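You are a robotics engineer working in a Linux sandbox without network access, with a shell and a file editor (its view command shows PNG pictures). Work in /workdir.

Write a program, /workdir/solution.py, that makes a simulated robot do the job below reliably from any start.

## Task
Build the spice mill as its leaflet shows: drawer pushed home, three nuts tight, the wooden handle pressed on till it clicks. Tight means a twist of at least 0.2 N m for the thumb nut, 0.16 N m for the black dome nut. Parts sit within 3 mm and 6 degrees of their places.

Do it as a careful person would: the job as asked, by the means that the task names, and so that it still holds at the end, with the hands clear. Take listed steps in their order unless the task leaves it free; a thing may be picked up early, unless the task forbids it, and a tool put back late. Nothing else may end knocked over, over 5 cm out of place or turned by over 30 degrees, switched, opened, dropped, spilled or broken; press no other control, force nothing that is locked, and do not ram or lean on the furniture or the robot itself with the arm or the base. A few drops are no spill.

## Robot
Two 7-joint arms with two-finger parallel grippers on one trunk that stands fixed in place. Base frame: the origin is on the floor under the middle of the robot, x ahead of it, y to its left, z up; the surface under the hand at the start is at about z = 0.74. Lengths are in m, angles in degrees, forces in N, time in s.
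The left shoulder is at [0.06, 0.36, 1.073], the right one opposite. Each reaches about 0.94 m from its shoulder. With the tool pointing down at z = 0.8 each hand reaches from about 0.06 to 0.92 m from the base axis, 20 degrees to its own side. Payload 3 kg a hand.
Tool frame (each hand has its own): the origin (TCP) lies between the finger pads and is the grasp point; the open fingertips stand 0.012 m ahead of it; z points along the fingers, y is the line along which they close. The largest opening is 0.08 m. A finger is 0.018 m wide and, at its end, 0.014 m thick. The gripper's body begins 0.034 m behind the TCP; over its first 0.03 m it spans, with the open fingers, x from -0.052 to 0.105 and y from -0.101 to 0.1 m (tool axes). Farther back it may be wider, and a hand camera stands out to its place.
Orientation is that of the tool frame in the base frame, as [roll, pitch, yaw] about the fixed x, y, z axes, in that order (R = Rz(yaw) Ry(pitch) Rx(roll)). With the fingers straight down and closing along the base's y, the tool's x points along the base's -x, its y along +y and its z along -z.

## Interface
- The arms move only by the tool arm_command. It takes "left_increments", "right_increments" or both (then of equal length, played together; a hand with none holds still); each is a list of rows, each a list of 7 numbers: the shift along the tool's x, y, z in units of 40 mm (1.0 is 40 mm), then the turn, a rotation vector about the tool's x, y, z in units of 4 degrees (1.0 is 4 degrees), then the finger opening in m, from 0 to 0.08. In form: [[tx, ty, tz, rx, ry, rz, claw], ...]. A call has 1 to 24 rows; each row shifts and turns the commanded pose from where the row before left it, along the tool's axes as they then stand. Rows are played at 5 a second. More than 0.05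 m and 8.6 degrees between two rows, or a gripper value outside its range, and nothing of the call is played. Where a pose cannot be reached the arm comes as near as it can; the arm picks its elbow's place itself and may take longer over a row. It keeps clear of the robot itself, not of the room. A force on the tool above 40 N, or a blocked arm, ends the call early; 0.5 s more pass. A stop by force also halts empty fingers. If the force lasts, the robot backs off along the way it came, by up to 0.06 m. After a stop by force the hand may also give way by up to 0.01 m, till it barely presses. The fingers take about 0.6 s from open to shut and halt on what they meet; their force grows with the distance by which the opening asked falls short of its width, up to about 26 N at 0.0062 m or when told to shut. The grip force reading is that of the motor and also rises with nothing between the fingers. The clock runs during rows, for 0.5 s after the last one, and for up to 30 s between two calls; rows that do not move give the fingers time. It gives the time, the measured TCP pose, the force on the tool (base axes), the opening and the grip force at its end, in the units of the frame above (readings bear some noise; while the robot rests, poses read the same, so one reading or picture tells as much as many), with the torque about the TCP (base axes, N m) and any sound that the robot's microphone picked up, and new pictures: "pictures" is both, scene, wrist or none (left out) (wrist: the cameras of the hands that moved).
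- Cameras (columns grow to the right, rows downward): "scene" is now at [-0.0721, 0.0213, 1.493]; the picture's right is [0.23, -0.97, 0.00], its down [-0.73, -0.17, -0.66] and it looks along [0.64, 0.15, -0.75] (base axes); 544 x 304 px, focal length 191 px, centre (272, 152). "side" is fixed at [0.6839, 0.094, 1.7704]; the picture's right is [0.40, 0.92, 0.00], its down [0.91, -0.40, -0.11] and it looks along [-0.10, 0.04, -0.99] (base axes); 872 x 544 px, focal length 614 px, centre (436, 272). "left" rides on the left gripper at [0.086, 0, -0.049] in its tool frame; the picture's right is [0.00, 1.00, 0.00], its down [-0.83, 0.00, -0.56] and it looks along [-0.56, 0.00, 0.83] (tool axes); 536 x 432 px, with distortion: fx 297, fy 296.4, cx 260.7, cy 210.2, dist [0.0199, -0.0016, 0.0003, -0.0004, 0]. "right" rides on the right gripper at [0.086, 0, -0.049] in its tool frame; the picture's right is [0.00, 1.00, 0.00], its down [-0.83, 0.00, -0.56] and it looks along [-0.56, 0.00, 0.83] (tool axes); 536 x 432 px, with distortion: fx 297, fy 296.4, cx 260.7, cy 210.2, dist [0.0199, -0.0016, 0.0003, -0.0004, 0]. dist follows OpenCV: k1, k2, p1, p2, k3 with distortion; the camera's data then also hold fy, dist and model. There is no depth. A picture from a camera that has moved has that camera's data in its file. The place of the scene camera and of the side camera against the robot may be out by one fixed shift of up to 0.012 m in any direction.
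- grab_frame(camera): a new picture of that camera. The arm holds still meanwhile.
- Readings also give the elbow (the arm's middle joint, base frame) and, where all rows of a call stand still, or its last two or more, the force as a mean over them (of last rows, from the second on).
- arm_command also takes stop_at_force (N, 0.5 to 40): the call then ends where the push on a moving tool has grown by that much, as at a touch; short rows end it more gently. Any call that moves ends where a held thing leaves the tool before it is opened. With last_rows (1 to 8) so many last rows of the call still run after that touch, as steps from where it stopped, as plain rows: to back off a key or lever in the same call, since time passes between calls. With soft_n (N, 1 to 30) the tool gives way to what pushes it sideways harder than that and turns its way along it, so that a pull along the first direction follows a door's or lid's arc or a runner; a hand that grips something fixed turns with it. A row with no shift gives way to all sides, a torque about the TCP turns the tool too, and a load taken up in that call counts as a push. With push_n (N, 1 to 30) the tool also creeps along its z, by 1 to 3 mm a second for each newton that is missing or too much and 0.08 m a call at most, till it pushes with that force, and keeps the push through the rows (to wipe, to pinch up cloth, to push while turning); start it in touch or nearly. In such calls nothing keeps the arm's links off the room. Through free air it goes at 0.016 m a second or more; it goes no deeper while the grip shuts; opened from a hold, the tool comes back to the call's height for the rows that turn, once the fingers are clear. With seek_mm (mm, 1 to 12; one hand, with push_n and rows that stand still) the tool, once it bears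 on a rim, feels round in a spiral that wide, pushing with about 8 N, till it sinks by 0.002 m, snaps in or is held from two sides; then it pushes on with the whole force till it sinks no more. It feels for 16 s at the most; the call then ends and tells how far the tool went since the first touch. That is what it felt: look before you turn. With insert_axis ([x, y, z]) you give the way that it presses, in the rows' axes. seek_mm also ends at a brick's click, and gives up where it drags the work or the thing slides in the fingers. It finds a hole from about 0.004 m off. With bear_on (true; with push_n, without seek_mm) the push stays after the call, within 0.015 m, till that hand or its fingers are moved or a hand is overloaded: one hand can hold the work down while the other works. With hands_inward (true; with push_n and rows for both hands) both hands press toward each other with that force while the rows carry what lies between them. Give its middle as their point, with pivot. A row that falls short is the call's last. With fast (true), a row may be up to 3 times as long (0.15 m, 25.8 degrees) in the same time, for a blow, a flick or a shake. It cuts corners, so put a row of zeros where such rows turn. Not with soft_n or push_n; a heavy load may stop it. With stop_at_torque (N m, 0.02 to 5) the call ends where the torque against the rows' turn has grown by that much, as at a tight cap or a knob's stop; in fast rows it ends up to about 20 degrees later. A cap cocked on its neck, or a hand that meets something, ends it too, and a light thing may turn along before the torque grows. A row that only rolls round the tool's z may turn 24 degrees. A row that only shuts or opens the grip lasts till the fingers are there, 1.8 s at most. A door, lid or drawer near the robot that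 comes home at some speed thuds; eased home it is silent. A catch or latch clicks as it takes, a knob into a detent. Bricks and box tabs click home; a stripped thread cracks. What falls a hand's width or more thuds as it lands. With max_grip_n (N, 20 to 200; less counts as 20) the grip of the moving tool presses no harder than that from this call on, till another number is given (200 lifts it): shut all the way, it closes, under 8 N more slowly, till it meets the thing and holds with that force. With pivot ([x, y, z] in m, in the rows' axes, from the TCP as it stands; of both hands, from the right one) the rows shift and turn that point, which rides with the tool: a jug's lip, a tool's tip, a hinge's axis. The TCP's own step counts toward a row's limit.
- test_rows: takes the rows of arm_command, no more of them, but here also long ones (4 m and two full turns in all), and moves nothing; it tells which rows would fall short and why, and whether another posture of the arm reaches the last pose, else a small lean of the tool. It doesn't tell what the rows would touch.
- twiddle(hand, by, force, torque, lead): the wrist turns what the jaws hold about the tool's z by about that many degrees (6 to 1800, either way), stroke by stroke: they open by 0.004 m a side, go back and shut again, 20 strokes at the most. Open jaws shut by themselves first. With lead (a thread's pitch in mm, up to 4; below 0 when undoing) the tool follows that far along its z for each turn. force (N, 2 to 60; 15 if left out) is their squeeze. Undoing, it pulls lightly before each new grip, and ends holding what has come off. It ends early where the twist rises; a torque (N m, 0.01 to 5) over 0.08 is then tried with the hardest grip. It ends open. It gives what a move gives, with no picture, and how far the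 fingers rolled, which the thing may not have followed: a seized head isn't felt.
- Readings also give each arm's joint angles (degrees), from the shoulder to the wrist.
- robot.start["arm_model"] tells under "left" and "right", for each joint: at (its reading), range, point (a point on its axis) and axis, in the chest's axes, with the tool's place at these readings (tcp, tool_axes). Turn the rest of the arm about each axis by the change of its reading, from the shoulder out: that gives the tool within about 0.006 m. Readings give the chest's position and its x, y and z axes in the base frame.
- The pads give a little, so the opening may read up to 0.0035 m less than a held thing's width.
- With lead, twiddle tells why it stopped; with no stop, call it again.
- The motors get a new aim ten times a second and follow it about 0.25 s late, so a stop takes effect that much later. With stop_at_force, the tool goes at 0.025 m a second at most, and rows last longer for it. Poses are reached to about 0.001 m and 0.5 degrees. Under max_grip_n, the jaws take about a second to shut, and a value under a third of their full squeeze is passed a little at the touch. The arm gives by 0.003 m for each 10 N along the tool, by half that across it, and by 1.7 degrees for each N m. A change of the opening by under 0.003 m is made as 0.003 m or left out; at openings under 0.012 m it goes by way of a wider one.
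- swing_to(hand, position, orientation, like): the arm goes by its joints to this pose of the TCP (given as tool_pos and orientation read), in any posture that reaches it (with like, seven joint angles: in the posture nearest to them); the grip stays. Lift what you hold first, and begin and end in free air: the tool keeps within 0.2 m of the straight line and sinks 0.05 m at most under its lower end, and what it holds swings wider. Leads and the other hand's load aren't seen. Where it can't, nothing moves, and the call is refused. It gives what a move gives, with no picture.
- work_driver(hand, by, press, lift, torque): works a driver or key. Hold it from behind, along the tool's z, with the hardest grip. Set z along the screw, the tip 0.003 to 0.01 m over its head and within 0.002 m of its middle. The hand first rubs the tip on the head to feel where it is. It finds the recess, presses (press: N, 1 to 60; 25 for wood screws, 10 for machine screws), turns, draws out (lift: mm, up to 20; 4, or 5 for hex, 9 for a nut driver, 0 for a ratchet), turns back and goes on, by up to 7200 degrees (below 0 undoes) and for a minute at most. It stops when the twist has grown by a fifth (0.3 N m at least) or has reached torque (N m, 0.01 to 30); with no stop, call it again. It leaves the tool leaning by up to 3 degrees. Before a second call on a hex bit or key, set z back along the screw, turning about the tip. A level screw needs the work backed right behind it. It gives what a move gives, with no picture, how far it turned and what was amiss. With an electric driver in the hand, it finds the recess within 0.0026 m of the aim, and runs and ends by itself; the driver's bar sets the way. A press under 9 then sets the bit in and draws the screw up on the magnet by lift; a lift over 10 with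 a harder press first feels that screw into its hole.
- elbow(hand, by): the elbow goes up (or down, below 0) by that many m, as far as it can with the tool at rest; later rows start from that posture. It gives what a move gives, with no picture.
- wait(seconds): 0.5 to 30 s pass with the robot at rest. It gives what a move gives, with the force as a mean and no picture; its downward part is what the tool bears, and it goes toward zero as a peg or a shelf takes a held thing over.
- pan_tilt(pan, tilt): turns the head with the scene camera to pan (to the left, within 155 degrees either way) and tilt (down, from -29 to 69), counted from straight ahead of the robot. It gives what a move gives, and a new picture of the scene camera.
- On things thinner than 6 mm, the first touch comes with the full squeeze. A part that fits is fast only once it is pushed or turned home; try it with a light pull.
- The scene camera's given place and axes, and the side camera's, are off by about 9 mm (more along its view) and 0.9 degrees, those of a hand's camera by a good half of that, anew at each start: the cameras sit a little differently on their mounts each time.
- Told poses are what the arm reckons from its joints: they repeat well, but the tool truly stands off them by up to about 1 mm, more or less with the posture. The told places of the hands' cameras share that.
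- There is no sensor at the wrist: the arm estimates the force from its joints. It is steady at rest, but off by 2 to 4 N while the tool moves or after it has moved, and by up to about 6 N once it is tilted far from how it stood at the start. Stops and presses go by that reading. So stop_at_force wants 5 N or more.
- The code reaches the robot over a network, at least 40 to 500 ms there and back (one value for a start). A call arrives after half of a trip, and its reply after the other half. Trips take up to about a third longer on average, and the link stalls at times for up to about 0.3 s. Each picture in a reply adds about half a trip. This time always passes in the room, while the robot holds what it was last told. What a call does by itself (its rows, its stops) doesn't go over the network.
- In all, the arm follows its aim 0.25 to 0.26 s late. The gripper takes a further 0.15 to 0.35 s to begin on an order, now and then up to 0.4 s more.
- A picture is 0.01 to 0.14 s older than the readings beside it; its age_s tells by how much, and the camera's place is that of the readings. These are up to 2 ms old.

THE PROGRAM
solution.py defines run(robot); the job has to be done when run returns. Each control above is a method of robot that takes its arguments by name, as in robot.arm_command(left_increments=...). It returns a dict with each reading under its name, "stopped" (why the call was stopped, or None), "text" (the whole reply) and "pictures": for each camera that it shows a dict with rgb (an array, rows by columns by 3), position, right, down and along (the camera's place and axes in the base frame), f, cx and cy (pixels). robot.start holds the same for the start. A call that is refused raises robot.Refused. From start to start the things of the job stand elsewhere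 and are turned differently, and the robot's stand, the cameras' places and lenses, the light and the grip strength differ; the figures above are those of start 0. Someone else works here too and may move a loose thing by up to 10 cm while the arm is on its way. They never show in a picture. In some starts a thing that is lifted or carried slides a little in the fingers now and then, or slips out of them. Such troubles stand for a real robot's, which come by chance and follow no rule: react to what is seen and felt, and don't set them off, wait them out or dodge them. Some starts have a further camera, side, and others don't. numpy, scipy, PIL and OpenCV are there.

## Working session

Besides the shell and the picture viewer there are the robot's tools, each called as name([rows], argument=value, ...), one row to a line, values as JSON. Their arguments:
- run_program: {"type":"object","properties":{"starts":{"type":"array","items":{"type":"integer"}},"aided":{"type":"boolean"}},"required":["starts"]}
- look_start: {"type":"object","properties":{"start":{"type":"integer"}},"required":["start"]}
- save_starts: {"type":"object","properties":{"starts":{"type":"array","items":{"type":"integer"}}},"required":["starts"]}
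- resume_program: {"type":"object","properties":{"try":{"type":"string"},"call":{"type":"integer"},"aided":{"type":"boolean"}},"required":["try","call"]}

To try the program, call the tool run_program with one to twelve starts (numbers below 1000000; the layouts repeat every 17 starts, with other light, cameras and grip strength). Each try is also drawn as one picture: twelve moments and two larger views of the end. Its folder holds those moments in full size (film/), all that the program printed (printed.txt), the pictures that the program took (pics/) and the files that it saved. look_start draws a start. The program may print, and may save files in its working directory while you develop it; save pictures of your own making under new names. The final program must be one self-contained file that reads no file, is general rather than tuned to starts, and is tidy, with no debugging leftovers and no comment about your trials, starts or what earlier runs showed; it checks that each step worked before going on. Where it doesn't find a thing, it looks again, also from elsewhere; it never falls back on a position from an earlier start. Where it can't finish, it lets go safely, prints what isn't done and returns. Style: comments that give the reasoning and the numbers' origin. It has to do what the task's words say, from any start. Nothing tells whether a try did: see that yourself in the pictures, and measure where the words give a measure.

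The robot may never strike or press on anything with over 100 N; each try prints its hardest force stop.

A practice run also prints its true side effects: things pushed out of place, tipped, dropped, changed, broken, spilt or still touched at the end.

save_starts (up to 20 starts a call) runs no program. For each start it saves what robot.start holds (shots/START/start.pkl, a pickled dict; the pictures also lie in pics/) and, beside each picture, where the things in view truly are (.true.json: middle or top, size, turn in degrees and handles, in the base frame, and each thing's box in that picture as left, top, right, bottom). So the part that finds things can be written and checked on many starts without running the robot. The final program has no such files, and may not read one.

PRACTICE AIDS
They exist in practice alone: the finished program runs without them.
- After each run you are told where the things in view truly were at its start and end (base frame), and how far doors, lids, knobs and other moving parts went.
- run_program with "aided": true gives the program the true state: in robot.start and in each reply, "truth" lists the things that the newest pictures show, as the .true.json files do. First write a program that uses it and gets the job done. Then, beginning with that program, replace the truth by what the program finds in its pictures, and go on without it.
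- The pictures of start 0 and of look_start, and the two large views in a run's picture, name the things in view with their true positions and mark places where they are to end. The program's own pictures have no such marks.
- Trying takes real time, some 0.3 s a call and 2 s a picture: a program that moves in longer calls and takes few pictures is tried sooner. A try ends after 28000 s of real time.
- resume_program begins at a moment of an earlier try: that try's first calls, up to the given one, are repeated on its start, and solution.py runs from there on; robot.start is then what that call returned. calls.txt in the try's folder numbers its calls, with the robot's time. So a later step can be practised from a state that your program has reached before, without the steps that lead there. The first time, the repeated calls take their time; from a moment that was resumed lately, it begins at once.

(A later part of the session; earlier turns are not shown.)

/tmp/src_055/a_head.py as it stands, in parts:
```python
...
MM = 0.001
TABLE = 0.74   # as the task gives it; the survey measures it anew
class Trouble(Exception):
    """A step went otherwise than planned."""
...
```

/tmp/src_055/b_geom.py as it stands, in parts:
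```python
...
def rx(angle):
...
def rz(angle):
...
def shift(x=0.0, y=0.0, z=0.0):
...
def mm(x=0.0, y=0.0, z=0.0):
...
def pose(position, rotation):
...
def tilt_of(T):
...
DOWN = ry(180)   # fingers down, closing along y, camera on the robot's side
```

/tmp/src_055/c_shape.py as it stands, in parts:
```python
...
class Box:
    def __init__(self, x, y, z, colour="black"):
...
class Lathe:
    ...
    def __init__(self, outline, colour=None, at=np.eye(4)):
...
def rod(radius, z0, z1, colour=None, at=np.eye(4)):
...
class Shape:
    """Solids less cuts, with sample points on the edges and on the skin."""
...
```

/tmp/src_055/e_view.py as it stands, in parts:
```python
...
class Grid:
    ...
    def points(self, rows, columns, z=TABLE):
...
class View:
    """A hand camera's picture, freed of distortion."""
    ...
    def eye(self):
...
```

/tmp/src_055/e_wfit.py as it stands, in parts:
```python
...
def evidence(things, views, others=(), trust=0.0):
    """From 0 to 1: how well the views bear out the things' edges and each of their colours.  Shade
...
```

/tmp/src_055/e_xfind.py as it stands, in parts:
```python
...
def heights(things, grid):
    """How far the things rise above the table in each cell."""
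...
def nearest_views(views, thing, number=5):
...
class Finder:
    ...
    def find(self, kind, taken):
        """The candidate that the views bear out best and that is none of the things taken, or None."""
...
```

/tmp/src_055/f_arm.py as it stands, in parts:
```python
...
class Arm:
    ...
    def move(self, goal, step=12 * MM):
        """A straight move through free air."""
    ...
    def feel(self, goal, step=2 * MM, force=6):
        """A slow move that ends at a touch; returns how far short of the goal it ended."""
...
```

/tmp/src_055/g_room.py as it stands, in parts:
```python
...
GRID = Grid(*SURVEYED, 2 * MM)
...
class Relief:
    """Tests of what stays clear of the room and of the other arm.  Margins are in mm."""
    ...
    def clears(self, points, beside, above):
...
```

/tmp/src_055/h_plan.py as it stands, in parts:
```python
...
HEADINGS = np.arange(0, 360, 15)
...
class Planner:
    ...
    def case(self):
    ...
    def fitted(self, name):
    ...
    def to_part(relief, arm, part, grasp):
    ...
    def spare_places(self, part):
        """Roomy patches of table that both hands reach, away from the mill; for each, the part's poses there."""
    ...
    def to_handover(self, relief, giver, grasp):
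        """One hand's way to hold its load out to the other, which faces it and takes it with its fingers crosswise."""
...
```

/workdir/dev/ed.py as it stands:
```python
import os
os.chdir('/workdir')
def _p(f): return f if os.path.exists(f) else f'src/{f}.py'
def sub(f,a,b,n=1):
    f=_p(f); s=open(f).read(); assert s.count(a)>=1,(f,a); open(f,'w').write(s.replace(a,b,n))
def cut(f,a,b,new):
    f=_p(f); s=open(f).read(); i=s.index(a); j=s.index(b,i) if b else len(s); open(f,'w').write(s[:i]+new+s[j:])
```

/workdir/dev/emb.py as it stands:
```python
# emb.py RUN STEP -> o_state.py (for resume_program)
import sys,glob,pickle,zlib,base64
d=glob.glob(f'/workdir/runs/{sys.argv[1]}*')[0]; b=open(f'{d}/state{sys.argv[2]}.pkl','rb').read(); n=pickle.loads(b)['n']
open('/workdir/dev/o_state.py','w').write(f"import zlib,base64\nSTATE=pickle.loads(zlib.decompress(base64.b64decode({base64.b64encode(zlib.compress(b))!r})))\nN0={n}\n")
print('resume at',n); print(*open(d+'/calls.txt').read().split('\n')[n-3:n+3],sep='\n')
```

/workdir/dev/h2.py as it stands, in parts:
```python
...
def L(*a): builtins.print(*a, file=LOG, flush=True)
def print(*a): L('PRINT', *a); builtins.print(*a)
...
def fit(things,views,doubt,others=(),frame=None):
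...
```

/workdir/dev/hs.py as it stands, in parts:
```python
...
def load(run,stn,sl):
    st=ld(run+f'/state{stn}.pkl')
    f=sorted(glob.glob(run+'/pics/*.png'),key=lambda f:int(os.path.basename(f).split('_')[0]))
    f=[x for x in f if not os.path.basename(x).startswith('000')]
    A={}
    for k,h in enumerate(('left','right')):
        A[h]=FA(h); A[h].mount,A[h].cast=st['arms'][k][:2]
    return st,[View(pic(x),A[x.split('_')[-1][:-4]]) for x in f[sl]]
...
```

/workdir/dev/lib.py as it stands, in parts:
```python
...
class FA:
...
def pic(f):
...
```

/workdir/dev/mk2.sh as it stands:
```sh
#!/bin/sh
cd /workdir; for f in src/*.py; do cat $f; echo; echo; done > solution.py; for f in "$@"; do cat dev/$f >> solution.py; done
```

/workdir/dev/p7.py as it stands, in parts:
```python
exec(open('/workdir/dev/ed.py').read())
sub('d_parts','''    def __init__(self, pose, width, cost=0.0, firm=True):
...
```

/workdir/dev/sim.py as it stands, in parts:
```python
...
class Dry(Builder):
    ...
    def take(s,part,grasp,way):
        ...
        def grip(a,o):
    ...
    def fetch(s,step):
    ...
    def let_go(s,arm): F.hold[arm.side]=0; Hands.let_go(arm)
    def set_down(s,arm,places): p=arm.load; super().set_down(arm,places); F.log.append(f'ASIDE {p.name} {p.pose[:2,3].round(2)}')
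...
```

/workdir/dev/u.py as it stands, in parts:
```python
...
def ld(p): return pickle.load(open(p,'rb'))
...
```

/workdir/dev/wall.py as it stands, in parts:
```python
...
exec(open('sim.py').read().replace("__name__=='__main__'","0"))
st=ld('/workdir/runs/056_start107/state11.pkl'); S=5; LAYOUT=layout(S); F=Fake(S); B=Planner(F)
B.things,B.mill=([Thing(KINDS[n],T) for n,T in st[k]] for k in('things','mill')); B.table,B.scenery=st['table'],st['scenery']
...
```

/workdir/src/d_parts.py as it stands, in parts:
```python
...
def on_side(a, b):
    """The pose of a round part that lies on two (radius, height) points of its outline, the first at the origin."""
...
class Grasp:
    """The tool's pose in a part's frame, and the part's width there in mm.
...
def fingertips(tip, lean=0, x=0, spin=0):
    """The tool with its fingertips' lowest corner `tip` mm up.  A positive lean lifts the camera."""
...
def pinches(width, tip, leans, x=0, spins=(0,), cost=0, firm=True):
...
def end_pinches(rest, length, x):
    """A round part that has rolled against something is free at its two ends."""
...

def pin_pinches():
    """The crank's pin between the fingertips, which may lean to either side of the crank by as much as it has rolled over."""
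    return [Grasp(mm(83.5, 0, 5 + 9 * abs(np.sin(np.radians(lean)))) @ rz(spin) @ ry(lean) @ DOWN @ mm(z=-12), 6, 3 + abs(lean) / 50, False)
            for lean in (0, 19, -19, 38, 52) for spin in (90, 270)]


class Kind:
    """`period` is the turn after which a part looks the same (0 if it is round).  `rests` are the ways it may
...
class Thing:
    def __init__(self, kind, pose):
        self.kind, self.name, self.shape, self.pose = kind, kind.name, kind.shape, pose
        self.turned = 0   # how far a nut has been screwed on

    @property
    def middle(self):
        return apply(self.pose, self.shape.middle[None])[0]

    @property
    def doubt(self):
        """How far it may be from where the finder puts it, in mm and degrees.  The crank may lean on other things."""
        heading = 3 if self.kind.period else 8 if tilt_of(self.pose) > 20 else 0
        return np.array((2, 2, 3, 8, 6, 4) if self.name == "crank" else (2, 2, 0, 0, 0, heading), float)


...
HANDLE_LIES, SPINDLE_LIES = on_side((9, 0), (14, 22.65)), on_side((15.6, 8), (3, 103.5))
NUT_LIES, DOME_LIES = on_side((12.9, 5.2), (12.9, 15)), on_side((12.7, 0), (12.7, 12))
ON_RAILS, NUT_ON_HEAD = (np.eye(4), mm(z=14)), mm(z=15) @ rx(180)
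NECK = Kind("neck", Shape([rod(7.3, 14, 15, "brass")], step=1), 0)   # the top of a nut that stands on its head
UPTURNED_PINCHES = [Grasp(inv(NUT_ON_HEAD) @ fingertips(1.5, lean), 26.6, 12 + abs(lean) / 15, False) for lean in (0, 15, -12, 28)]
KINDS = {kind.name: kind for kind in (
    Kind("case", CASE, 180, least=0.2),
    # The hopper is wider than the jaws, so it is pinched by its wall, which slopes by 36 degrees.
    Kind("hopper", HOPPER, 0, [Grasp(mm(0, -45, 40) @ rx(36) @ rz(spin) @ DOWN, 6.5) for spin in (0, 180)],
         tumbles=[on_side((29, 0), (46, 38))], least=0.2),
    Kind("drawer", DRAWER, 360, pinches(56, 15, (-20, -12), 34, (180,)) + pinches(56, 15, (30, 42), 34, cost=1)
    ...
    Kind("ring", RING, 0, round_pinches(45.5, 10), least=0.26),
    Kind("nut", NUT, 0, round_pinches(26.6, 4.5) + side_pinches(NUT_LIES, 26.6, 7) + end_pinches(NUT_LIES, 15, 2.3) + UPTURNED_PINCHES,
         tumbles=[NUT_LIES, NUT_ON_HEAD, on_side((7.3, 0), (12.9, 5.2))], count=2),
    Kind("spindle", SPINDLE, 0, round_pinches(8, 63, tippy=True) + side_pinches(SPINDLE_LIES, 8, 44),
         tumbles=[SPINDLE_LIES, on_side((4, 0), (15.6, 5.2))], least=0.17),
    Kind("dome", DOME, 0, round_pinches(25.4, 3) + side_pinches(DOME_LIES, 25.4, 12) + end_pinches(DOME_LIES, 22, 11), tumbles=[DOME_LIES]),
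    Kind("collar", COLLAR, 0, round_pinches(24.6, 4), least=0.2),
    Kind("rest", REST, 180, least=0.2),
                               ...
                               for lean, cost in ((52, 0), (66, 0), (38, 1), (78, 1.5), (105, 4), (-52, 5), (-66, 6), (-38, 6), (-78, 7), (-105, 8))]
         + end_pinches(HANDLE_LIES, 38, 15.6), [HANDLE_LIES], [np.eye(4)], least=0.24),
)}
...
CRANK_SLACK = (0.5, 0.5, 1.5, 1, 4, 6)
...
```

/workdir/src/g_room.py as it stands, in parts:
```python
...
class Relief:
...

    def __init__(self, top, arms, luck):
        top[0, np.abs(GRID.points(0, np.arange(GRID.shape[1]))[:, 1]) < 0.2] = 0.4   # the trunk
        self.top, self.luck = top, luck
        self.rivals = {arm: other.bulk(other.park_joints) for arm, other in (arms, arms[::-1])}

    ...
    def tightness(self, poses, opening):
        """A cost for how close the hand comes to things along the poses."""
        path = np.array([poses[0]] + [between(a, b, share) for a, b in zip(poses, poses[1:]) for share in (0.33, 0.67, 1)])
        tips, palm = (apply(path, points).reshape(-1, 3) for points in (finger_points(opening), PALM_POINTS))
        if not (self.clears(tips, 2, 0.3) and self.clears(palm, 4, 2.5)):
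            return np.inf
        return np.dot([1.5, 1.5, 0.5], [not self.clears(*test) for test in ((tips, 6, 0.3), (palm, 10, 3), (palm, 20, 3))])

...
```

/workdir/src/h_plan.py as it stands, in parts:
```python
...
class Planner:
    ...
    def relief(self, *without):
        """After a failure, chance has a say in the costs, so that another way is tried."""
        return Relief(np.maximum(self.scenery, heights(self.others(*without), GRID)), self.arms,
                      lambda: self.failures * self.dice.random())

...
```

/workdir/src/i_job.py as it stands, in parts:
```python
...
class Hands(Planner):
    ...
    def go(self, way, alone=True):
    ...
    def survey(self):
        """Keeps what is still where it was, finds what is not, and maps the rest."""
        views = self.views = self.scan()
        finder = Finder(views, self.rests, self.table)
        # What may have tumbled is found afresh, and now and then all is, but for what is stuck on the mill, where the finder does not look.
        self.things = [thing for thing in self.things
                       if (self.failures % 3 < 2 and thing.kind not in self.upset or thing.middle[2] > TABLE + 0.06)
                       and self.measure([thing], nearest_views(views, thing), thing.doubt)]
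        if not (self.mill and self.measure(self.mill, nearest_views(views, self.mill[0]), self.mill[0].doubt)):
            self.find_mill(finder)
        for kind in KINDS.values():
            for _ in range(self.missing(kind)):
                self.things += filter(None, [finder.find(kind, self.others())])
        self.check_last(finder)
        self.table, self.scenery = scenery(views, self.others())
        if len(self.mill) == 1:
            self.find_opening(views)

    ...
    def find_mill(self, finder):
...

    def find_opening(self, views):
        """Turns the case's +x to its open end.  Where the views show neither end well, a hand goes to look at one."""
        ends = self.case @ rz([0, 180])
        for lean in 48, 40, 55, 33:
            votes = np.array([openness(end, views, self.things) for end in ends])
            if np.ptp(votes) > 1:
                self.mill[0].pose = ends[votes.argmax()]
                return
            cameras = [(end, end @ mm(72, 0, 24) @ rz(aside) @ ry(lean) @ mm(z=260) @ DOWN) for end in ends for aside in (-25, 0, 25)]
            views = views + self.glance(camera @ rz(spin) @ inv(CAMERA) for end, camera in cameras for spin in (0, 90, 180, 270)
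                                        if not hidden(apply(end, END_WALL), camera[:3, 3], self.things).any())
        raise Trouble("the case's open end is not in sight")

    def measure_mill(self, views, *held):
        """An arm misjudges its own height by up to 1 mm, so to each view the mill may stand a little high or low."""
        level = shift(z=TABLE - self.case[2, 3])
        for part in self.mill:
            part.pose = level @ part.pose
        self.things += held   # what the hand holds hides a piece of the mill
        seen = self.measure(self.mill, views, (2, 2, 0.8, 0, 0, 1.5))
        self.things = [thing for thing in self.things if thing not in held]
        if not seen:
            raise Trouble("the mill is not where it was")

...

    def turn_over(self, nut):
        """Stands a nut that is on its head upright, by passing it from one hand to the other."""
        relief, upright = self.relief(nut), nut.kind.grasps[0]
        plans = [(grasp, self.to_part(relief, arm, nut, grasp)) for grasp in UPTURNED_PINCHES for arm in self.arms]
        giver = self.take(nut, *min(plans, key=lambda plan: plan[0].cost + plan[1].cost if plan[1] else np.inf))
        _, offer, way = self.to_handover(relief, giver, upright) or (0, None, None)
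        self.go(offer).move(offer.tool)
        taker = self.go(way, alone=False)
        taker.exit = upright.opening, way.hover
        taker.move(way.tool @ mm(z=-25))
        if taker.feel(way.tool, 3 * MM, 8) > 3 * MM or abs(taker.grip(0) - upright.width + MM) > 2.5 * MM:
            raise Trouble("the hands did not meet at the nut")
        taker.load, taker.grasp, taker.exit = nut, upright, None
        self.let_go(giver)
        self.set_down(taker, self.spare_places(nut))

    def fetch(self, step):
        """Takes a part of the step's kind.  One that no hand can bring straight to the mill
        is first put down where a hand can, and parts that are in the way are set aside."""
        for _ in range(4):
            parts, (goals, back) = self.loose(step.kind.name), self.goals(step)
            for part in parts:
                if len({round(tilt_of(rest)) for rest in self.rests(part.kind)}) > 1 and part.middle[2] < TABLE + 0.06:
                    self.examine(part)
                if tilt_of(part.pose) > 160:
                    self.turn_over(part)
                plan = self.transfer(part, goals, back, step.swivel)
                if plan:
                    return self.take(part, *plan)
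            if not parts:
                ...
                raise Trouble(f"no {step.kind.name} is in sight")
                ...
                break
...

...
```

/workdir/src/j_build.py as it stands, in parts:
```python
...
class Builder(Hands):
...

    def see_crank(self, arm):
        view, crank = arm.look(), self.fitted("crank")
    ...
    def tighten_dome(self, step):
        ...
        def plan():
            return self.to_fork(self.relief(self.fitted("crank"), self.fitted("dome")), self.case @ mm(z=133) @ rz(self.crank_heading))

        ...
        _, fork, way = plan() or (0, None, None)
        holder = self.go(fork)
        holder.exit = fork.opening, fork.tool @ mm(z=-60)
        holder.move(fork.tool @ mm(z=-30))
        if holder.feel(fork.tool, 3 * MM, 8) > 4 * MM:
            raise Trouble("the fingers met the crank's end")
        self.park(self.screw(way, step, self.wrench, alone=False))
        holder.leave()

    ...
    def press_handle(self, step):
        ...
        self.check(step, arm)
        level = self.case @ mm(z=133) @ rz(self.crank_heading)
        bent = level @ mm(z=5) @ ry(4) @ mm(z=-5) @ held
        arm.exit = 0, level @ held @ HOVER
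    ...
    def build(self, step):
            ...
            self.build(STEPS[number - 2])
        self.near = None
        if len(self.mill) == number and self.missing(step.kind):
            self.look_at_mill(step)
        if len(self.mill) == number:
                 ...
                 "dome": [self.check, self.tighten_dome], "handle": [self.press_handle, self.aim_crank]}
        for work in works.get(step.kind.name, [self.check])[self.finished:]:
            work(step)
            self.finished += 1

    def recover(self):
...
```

View /tmp/m.png

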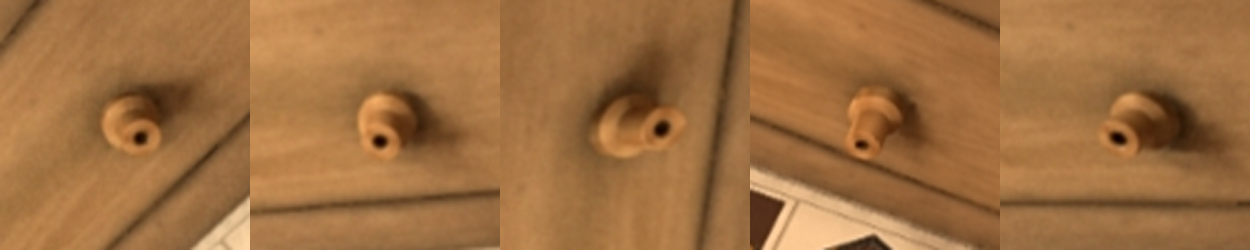

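```bash
cd /workdir; python - <<'E'
import glob,re,pickle,os
tot=0
for d in sorted(glob.glob('runs/0[345]*')):
    p=d+'/printed.txt'
    if not os.path.exists(p): continue
    t=open(p).read(); L=[l for l in t.split('\n') if l.strip()]
    for i,l in enumerate(L):
        if 'slipped' in l:
            z=''
            if os.path.exists(d+'/trace.pkl'):
                T=[x for x in pickle.load(open(d+'/trace.pkl','rb')) if x[-1] and 'left the tool' in x[-1]]
                k=sum('slipped' in x for x in L[:i])
                if k<len(T): z=f'{T[k][1][:5]} z{T[k][4][2]-.74:.2f}'
            print(d[5:],re.search(r'the (\w+) slipped',l)[1],z,'->',L[i+1][:70] if i+1<len(L) else '','|',L[-1][:28])
print(len(glob.glob('runs/0[345]*')))
E
```

```text
033_start15 ring  -> Attempt 1 failed: the nut does not go on. | Not done: nut, washer, colla
034_start17 bar  -> Attempt 1 at the crank failed: the fingers did not close on the crank. | Not done: crank, dome, handl
035_start10 nut  -> Attempt 1 at the collar failed: the collar slipped out of the fingers. | The mill is built. 665 calls
035_start10 collar  -> Attempt 1 at the crank failed: the fingers did not close on the crank. | The mill is built. 665 calls
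041_start1 ring  -> Attempt 1 at the spindle failed: test drop. | Not done: spindle, hopper, b
044_start28 drawer arm_c z0.05 -> Attempt 4 at the drawer failed: the drawer does not go on. | Not done: drawer, ring, spin
045_start22 spindle swing z0.18 -> The mill is built. 514 calls, t=1408, cpu 189 | The mill is built. 514 calls
045_start29 ring swing z0.12 -> Attempt 2 at the ring failed: the fingers closed to 0.0 mm, which is n | The mill is built. 601 calls
045_start29 spindle swing z0.14 -> The mill is built. 601 calls, t=1569, cpu 738 | The mill is built. 601 calls
045_start30 bar arm_c z0.09 -> Attempt 1 at the collar failed: the collar slipped out of the fingers. | The mill is built. 492 calls
045_start30 collar swing z0.09 -> The mill is built. 492 calls, t=1358, cpu 125 | The mill is built. 492 calls
046_start34 drawer swing z0.09 -> Attempt 1 at the nut failed: the nut slipped out of the fingers. | Not done: nut, washer, colla
046_start34 nut swing z0.17 -> Attempt 2 at the nut failed: the nut does not show on the mill. | Not done: nut, washer, colla
046_start44 drawer swing z0.12 -> Attempt 1 at the crank failed: the fingers closed to 0.0 mm, which is  | The mill is built. 518 calls
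054_start101 nut swing z0.06 -> The mill is built. 622 calls, t=1433, cpu 168 | The mill is built. 622 calls
054_start107 nut swing z0.13 -> Attempt 2 at the nut failed: the nut slipped out of the fingers. | Not done: nut, washer, colla
054_start107 nut swing z0.15 -> Attempt 1 at the nut failed: no hand can get at the nut. | Not done: nut, washer, colla
055_start107 nut arm_c z0.09 -> Attempt 1 at the washer failed: the washer slipped out of the fingers. | Not done: washer, collar, cr
055_start107 washer swing z0.21 -> Attempt 2 at the washer failed: no washer is in sight. | Not done: washer, collar, cr
058_start128 nut swing z0.05 -> Attempt 1 at the handle failed: the handle slipped out of the fingers. | Not done: handle 957 calls, 
058_start128 handle swing z0.06 -> Attempt 2 at the handle failed: no handle is in sight. | Not done: handle 957 calls, 
69
```

```bash
cd /workdir/dev; cat > /tmp/e1.py <<'E'
exec(open('/workdir/dev/ed.py').read())
# margins give after failures
sub('g_room','''    def __init__(self, top, arms, luck):
        top[0, np.abs(GRID.points(0, np.arange(GRID.shape[1]))[:, 1]) < 0.2] = 0.4   # the trunk
        self.top, self.luck = top, luck
''','''    def __init__(self, top, arms, luck, give):
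        top[0, np.abs(GRID.points(0, np.arange(GRID.shape[1]))[:, 1]) < 0.2] = 0.4   # the trunk
        self.top, self.luck, self.give = top, luck, give
''')
sub('g_room','''self.clears(palm, 4, 2.5)):
            return np.inf
        return np.dot([1.5, 1.5, 0.5], [not self.clears(*test) for test in ((tips, 6, 0.3), (palm, 10, 3), (palm, 20, 3))])''',
'''self.clears(palm, 4 - self.give, 2.5 - self.give)):
            return np.inf
        return np.dot([1.5, 6, 1.5, 0.5], [not self.clears(*test) for test in ((tips, 6, 0.3), (palm, 4, 2.5), (palm, 10, 3), (palm, 20, 3))])''')
sub('h_plan','''        """After a failure, chance has a say in the costs, so that another way is tried."""
        return Relief(np.maximum(self.scenery, heights(self.others(*without), GRID)), self.arms,
                      lambda: self.failures * self.dice.random())''','''        """After a failure, chance has a say in the costs, so that another way is tried; after two, the palm's margins give by 2 mm."""
        return Relief(np.maximum(self.scenery, heights(self.others(*without), GRID)), self.arms,
                      lambda: self.failures * self.dice.random(), 2 * (self.failures > 1))''')
# level
sub('i_job','''    def measure_mill(self, views, *held):
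        """An arm misjudges its own height by up to 1 mm, so to each view the mill may stand a little high or low."""
        level = shift(z=TABLE - self.case[2, 3])
        for part in self.mill:
            part.pose = level @ part.pose
''','''    def level_mill(self):
        level = shift(z=TABLE - self.case[2, 3])
        for part in self.mill:
            part.pose = level @ part.pose

    def measure_mill(self, views, *held):
        """An arm misjudges its own height by up to 1 mm, so to each view the mill may stand a little high or low."""
        self.level_mill()
''')
sub('j_build','''[self.finished:]:
            work(step)
''','''[self.finished:]:
            self.level_mill()
            work(step)
''')
sub('j_build','''        self.near = None
        if len(self.mill) == number and''','''        self.near = None
        self.level_mill()
        if len(self.mill) == number and''')
# crank in the survey
sub('i_job','''            self.find_mill(finder)
        for kind''','''            self.find_mill(finder)
        self.find_crank(nearest_views(views, self.mill[0]))
        for kind''')
sub('i_job','''    def find_opening(self, views):''','''    def find_crank(self, views):
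        """On the mill the crank turns freely, with the handle if that is on, so all its headings are tried."""
        riders = [part for part in self.mill if part.name in ("crank", "handle")]
        others, turns = self.others(*riders), self.case @ rz(HEADINGS) @ inv(self.case)
        guesses = [[Thing(part.kind, T @ part.pose) for part in riders] for T in turns if riders]
        for guess in guesses:
            fit(guess, views, CRANK_SLACK, others, guess[0].pose)
        for part, seen in zip(riders, max(guesses, key=lambda guess: evidence(guess, views, others), default=())):
            part.pose = seen.pose

    def find_opening(self, views):''')
# the holder looks
sub('j_build','''    def see_crank(self, arm):''','''    @property
    def level_crank(self):
        """The crank's pose but for its droop."""
        return self.case @ mm(z=133) @ rz(self.crank_heading)

    def see_crank(self, arm):''')
sub('j_build','''self.fitted("dome")), self.case @ mm(z=133) @ rz(self.crank_heading))''','''self.fitted("dome")), self.level_crank)''')
sub('j_build','''        holder = self.go(fork)
        holder.exit = fork.opening, fork.tool @ mm(z=-60)
        holder.move(fork.tool @ mm(z=-30))
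        if holder.feel(fork.tool, 3 * MM, 8) > 4 * MM:''','''        holder = self.go(fork)
        held = inv(self.level_crank) @ fork.tool
        self.see_crank(holder)
        tool = self.level_crank @ held
        holder.exit = fork.opening, tool @ mm(z=-60)
        holder.move(tool @ mm(z=-30))
        if holder.feel(tool, 3 * MM, 8) > 4 * MM:''')
sub('j_build','''        level = self.case @ mm(z=133) @ rz(self.crank_heading)
        bent''','''        level = self.level_crank
        bent''')
# upturned parts
sub('d_parts','''def pin_pinches():''','''def upturned_pinches(rest, width, tip):
    """Pinches of a part that stands on its head; it has to be turned over before it is fitted."""
    return [Grasp(inv(rest) @ fingertips(tip, lean), width, 12 + abs(lean) / 15, False) for lean in (0, 15, -12, 28)]


def pin_pinches():''')
cut('d_parts','ON_RAILS, NUT_ON_HEAD','KINDS = {','''RING_LIES, COLLAR_LIES = on_side((22.7, 0), (22.7, 21)), on_side((12.3, 0), (12.3, 15))
NUT_ON_HEAD, DOME_ON_HEAD, HANDLE_ON_HEAD = (mm(z=height) @ rx(180) for height in (15, 22, 36))
ON_RAILS = np.eye(4), mm(z=14)
NECK = Kind("neck", Shape([rod(7.3, 14, 15, "brass")], step=1), 0)   # the top of a nut that stands on its head
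''')
sub('d_parts','''end_pinches(NUT_LIES, 15, 2.3) + UPTURNED_PINCHES,
         tumbles''','''end_pinches(NUT_LIES, 15, 2.3)
         + upturned_pinches(NUT_ON_HEAD, 26.6, 1.5), tumbles''')
sub('d_parts','''end_pinches(DOME_LIES, 22, 11), tumbles=[DOME_LIES]),''','''end_pinches(DOME_LIES, 22, 11)
         + upturned_pinches(DOME_ON_HEAD, 25.4, 9), tumbles=[DOME_LIES, DOME_ON_HEAD]),''')
sub('d_parts','''         + end_pinches(HANDLE_LIES, 38, 15.6), [HANDLE_LIES], [np.eye(4)], least=0.24),''','''         + end_pinches(HANDLE_LIES, 38, 15.6) + upturned_pinches(HANDLE_ON_HEAD, 18, 22) + pinches(28, 21, (0,), cost=9, firm=False),
         [HANDLE_LIES], [np.eye(4), HANDLE_ON_HEAD], least=0.24),''')
cut('i_job','    def turn_over(self, nut):','    def fetch(self, step):','''    def turn_over(self, part):
        """Stands a part that is on its head upright, by passing it from one hand to the other."""
        relief, upright = self.relief(part), min(part.kind.grasps, key=lambda grasp: tilt_of(grasp.pose @ DOWN) + grasp.cost)
        plans = [(grasp, self.to_part(relief, arm, part, grasp)) for grasp in part.kind.grasps for arm in self.arms if tilt_of(grasp.pose) < 30]
        giver = self.take(part, *min(plans, key=lambda plan: plan[0].cost + plan[1].cost if plan[1] else np.inf))
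        _, offer, way = self.to_handover(relief, giver, upright) or (0, None, None)
        self.go(offer).move(offer.tool)
        taker = self.go(way, alone=False)
        taker.exit = upright.opening, way.hover
        taker.move(way.tool @ mm(z=-25))
        if taker.feel(way.tool, 3 * MM, 8) > 3 * MM or abs(taker.grip(0) - upright.width + MM) > 2.5 * MM:
            raise Trouble(f"the hands did not meet at the {part.name}")
        taker.load, taker.grasp, taker.exit = part, upright, None
        self.let_go(giver)
        self.set_down(taker, self.spare_places(part))

''')
E
python /tmp/e1.py; cat > k2.py <<'E'
exec(open('lib.py').read())
for n in('nut','dome','handle'):
    K=KINDS[n]; u=min(K.grasps,key=lambda g:tilt_of(g.pose@DOWN)+g.cost); print(n,u.pose[:3,3],u.width,[(round(tilt_of(g.pose)),g.width,g.cost) for g in K.grasps if tilt_of(g.pose)<30])
run='/workdir/runs/058_start128'; st=ld(run+'/state11.pkl')
f=sorted(glob.glob(run+'/pics/*.png'),key=lambda f:int(os.path.basename(f).split('_')[0]))
A={}
for k,h in enumerate(('left','right')):
    A[h]=FA(h); A[h].mount,A[h].cast=st['arms'][k][:2]
V=[View(pic(x),A[x.split('_')[-1][:-4]]) for x in f[-25:-3]]
things=[Thing(KINDS[n],T) for n,T in st['things']+st['mill'] if n!='handle']
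F=Finder(V,lambda k:k.rests+k.tumbles,st['table']); t=F.find(KINDS['handle'],things); print(t and (t.middle,tilt_of(t.pose),evidence([t],nearest_views(V,t),things)))
E
python k2.py; grep -n "UPTURNED" *.py ../src/*.py | cut -c1-80; sed -n '/^COLOURS/,/^BARE/p' ../src/c_shape.py; sed -n '/^class Shape/,$p' ../src/c_shape.py
```

```text
nut [0.     0.     0.0165] 0.026600000000000002 [(0, 0.026600000000000002, 12.0), (12, 0.026600000000000002, 12.8), (15, 0.026600000000000002, 13.0), (28, 0.026600000000000002, 13.866666666666667)]
dome [0.    0.    0.015] 0.0254 [(0, 0.0254, 12.0), (12, 0.0254, 12.8), (15, 0.0254, 13.0), (28, 0.0254, 13.866666666666667)]
handle [0.    0.    0.033] 0.028 [(0, 0.018000000000000002, 12.0), (12, 0.018000000000000002, 12.8), (15, 0.018000000000000002, 13.0), (28, 0.018000000000000002, 13.866666666666667)]
(array([0.75409088, 0.07813824, 0.758     ]), np.float64(180.0), np.float64(0.354627337876713))
o3.py:3:    global SPY,B,UPTURNED_PINCHES
o3.py:7:        up,G=UPTURNED_PINCHES,K.grasps; UPTURNED_PINCHES=G[:3]; K.grasps
o3.py:9:        B.turn_over(nut); UPTURNED_PINCHES,K.grasps=up,G; del B.spare_pl
COLOURS = {
    "wood": ((-0.1, 0.06, -0.1), (0.45, 0.035, 0.06)),
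    "walnut": ((-0.75, 0.1, 0.03), (0.3, 0.05, 0.1)),
    "black": ((-1.05, -0.22, 0.36), (0.4, 0.07, 0.11)),
    "iron": ((-0.85, -0.14, 0.22), (0.5, 0.06, 0.11)),
    "steel": ((-0.3, -0.07, 0.19), (0.4, 0.06, 0.08)),
    "brass": ((-0.75, 0.12, -0.68), (0.5, 0.09, 0.28)),
    "copper": ((-1.0, 0.45, -0.33), (0.6, 0.18, 0.2)),
    "red": ((-0.8, 0.85, 0.16), (0.4, 0.28, 0.14)),
    "white": ((0.45, -0.08, 0.12), (0.2, 0.04, 0.06)),
}
BARE = (-0.2, 0, 0), (0.5, 0.025, 0.045)   # the same for the table itself
class Shape:
    """Solids less cuts, with sample points on the edges and on the skin."""

    def __init__(self, solids, cuts=(), step=2):
        self.solids, self.cuts, self.step = solids, cuts, step * MM
        self.matt = [s for s in solids if s.colour]   # a mirror has no colour, and its edges do not show
        self.low = np.min([s.low for s in solids], 0)
        self.high = np.max([s.high for s in solids], 0)
        self.middle, self.radius = (self.low + self.high) / 2, norm(self.high - self.low) / 2

    def distance(self, p, within=0.03):
        """Signed distance of points; all that is farther reads as `within`."""
        d = np.full(p.shape[:-1], within)
        for solid in self.solids:
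            near = ((p > solid.low - within) & (p < solid.high + within)).all(-1)
            if near.any():
                d[near] = np.minimum(d[near], solid.distance(p[near]))
        for cut in self.cuts:
            near = ((p > cut.low) & (p < cut.high)).all(-1)
            if near.any():
                d[near] = np.maximum(d[near], -cut.distance(p[near]))
        return d

    @cached_property
    def edges(self):
        """Of the eight points round a real edge, an odd number of pairs is solid."""
        rows = np.vstack([s.edges(self.step) for s in [*self.matt, *self.cuts]])
        u = unit(np.cross(rows[:, 3:], [0.31, 0.53, 0.79]))
        v = np.cross(rows[:, 3:], u)
        a = np.radians(np.arange(0, 360, 7.5))[:, None, None]
        solid = (self.distance(rows[:, :3] + 0.2 * MM * (np.cos(a) * u + np.sin(a) * v), MM) < 0).mean(0)
        return rows[(solid > 0.05) & (solid < 0.95) & (np.abs(solid - 0.5) > 0.06)]

    def exposed(self, rows):
        out = 0.2 * MM * rows[:, 3:6]
        return (self.distance(rows[:, :3] + out, MM) > 0) & (self.distance(rows[:, :3] - out, MM) < 0)

    @cached_property
    def curved(self):
        """Points and normals all round the curved faces, for their outlines."""
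        rows = np.vstack([s.curved(self.step) for s in self.matt if isinstance(s, Lathe)] + [np.zeros((0, 6))])
        return rows[self.exposed(rows)]

    @cached_property
    def skin(self):
        """Rows of a point, its normal and the number of its colour."""
        rows = np.vstack([np.insert(s.skin(2 * self.step), 6, [*COLOURS, None].index(s.colour), 1) for s in self.solids])
        return rows[self.exposed(rows)]

    @cached_property
    def dust(self):
        """Points that lie thick enough on the solids to leave no cell of a map out."""
        rows = np.vstack([s.skin(1.3 * MM) for s in self.solids])
        return np.vstack([rows[self.distance(rows[:, :3], MM) < 0.1 * MM, :3], self.edges[:, :3]])
```

```bash
cd /workdir/dev; sed -i '/^RING_LIES, COLLAR_LIES/d' ../src/d_parts.py; python emb.py 058_start129 10 | head -1; cd ..; dev/mk2.sh h2.py o_state.py; cd dev; timeout 300 python sim.py 13
```

```text
resume at 469
13 OK 28s h0.27 ASIDE drawer [0.61 0.07]; edge; az-45; az-0
```

resume_program(try="058_start129", call=469, aided=true)

```text
start 129: the program ran to its end; ended at 1582 s after 141 calls; force stops 0; side effects: none; picture: runs/059_start129/film.png
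truly, at the start (base frame, m): mill case middle [0.577, 0.184, 0.802], turned -96.0 degrees; mill drawer middle [0.34, 0.087, 0.758], turned 112.0 degrees; grinding ring middle [0.71, 0.331, 0.751], turned 123.0 degrees; mill spindle middle [0.617, 0.504, 0.792], turned 145.0 degrees; copper hopper middle [0.592, 0.41, 0.76], turned -92.0 degrees; bridge bar middle [0.608, 0.002, 0.758], turned -106.0 degrees; nylon washer middle [0.726, 0.0, 0.756], turned -106.0 degrees; steel collar middle [0.679, 0.462, 0.748], turned -19.0 degrees; red crank middle [0.751, -0.017, 0.762], turned -117.0 degrees; thumb nut middle [0.694, 0.398, 0.747], turned 58.0 degrees; thumb nut middle [0.449, 0.221, 0.747], turned -169.0 degrees; black dome nut middle [0.679, 0.163, 0.751], turned -123.0 degrees; wooden crank handle middle [0.486, 0.336, 0.753], turned -123.0 degrees; spindle holder middle [0.505, 0.45, 0.749], turned -90.0 degrees; mill parts rest middle [0.661, -0.013, 0.747], turned -106.0 degrees; brass post middle [0.5, -0.219, 0.787], turned -90.0 degrees
truly, at the end (base frame, m): mill case middle [0.57, 0.18, 0.802], turned -105.0 degrees; mill drawer middle [0.562, 0.15, 0.77], turned -105.0 degrees; grinding ring middle [0.57, 0.18, 0.807], turned 63.0 degrees; mill spindle middle [0.57, 0.181, 0.843], turned -16.0 degrees; copper hopper middle [0.571, 0.179, 0.824], turned -122.0 degrees; bridge bar middle [0.57, 0.18, 0.849], turned -105.0 degrees; nylon washer middle [0.57, 0.181, 0.855], turned -33.0 degrees; steel collar middle [0.57, 0.182, 0.865], turned -49.0 degrees; red crank middle [0.56, 0.144, 0.883], turned -106.0 degrees; thumb nut middle [0.586, 0.241, 0.86], turned 25.0 degrees; thumb nut middle [0.553, 0.119, 0.86], turned 174.0 degrees;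 black dome nut middle [0.57, 0.181, 0.895], turned 110.0 degrees; wooden crank handle middle [0.548, 0.102, 0.894], turned -91.0 degrees; brass post middle [0.5, -0.351, 0.787], turned -90.0 degrees; brass post middle [0.5, -0.307, 0.787], turned -90.0 degrees; brass post middle [0.5, -0.263, 0.787], turned -90.0 degrees
The mill is built. 610 calls, t=1582, cpu 28
```

```bash
cd /workdir/dev; sed -n '1,24p' ../runs/059_start129/log.txt | cut -c1-150; python emb.py 058_start128 11 | head -1; sed -n 688,694p ../runs/058_start128/calls.txt; sed -i 's/^N0=.*/N0=691/' o_state.py; cd ..; dev/mk2.sh h2.py o_state.py
```

```text
== #469 t=1181 dome
   #472 measure domex1 1v edge 0.78 col 0.74 ok err [-0.4, -0.2, 0.0] tilt 0/0
  #476 took dome left lean 12 width 25.2 cost 0.8
   #486 measure casex11 1v edge 0.50 col 0.42 ok err [-0.6, -0.2, -0.7] yaw -0.4 tilt 0/0
   #486 in hand [0.4, 0.2, -0.3] [-0.0, -0.4, -0.0] ev 0.56 err [0.2, -0.4, 0.3] tilt 0/0
    #488 feel short 2.8
   #491 measure casex12 1v edge 0.42 col 0.42 ok err [1.1, -0.5, 0.0] yaw 1.1 tilt 0/0
   #491 measure domex1 1v edge 0.83 col 0.73 ok err [0.8, 0.3, 1.1] tilt 0/0
   inspect dome [-0.8, -0.5, 7.1]
   #492 measure casex12 1v edge 0.51 col 0.40 ok err [-0.2, -0.3, -1.2] yaw -0.3 tilt 0/0
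   #492 measure crankx1 1v edge 0.71 col 0.43 ok err [-0.9, -2.3, -2.5] yaw -2.1 tilt 9/7
   crank 35.2 d-s 125 s-c 0 c-m 37
   #496 measure casex12 1v edge 0.55 col 0.60 ok err [-0.7, 0.3, -0.5] yaw 0.6 tilt 0/0
   #496 measure crankx1 1v edge 0.47 col 0.65 ok err [-0.1, -0.9, -0.8] yaw 0.2 tilt 7/7
   crank 36.7 d-s 125 s-c 0 c-m 37
   #501 measure casex12 1v edge 0.59 col 0.47 ok err [-0.2, -0.0, -1.4] yaw -0.2 tilt 0/0
   #501 measure domex1 1v edge 0.81 col 0.72 ok err [-0.3, 0.6, 0.2] tilt 0/0
   inspect dome [-0.6, -0.3, 7.5]
    #505 twiddle left [-0.7, -1.0, -0.2] None  170.0
    #507 twiddle left [0.3, -0.9, -2.3] None  170.0
    #509 twiddle left [0.0, 0.4, 0.0] None  170.0
    #511 twiddle left [-0.5, -0.8, 1.0] None  170.0
    #513 twiddle left [-0.1, -0.5, -0.5] None  170.0
    #515 twiddle left [0.5, -1.7, -0.1] None  170.0
resume at 662
688 1705.7 s arm_command
689 1707.5 s arm_command
690 1709.0 s swing_to
691 1709.9 s swing_to
692 1712.9 s swing_to
693 1714.5 s arm_command
694 1714.9 s grab_frame
```

resume_program(try="058_start128", call=691, aided=true)

```text
start 128: the program ran to its end; ended at 2006 s after 148 calls; force stops 0; side effects: none; picture: runs/060_start128/film.png
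truly, at the start (base frame, m): mill case middle [0.617, 0.096, 0.802], turned -115.0 degrees; mill drawer middle [0.493, -0.158, 0.758], turned 73.0 degrees; grinding ring middle [0.398, -0.029, 0.751], turned 75.0 degrees; mill spindle middle [0.785, 0.284, 0.792], turned 130.0 degrees; copper hopper middle [0.618, 0.27, 0.76], turned 79.0 degrees; bridge bar middle [0.676, -0.172, 0.758], turned -62.0 degrees; nylon washer middle [0.763, -0.091, 0.756], turned -62.0 degrees; steel collar middle [0.569, 0.432, 0.748], turned 72.0 degrees; red crank middle [0.769, -0.177, 0.755], turned -153.0 degrees; thumb nut middle [0.72, 0.371, 0.747], turned -34.0 degrees; thumb nut middle [0.802, 0.376, 0.747], turned -161.0 degrees; black dome nut middle [0.439, 0.192, 0.751], turned 148.0 degrees; wooden crank handle middle [0.772, 0.112, 0.753], turned 47.0 degrees; brass post middle [0.5, -0.319, 0.787], turned -90.0 degrees; brass post middle [0.5, -0.363, 0.787], turned -90.0 degrees; spindle holder middle [0.505, 0.35, 0.749], turned -90.0 degrees
truly, at the end (base frame, m): mill case middle [0.539, 0.105, 0.802], turned -90.0 degrees; mill drawer middle [0.54, 0.074, 0.77], turned -90.0 degrees; grinding ring middle [0.539, 0.105, 0.807], turned 45.0 degrees; mill spindle middle [0.539, 0.105, 0.843], turned -4.0 degrees; copper hopper middle [0.539, 0.103, 0.824], turned 124.0 degrees; bridge bar middle [0.539, 0.104, 0.849], turned -90.0 degrees; nylon washer middle [0.539, 0.105, 0.855], turned -35.0 degrees; steel collar middle [0.539, 0.105, 0.865], turned 23.0 degrees; red crank middle [0.538, 0.066, 0.883], turned -91.0 degrees; thumb nut middle [0.539, 0.042, 0.86], turned -44.0 degrees; thumb nut middle [0.539, 0.168, 0.86], turned 178.0 degrees; black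 dome nut middle [0.539, 0.104, 0.895], turned 55.0 degrees; wooden crank handle middle [0.537, 0.022, 0.893], turned -15.0 degrees; brass post middle [0.5, -0.363, 0.787], turned -90.0 degrees; brass post middle [0.5, -0.319, 0.787], turned -90.0 degrees; brass post middle [0.5, -0.407, 0.787], turned -90.0 degrees
Attempt 1 at the handle failed: the handle is not where it was.
The mill is built. 839 calls, t=2006, cpu 41
```

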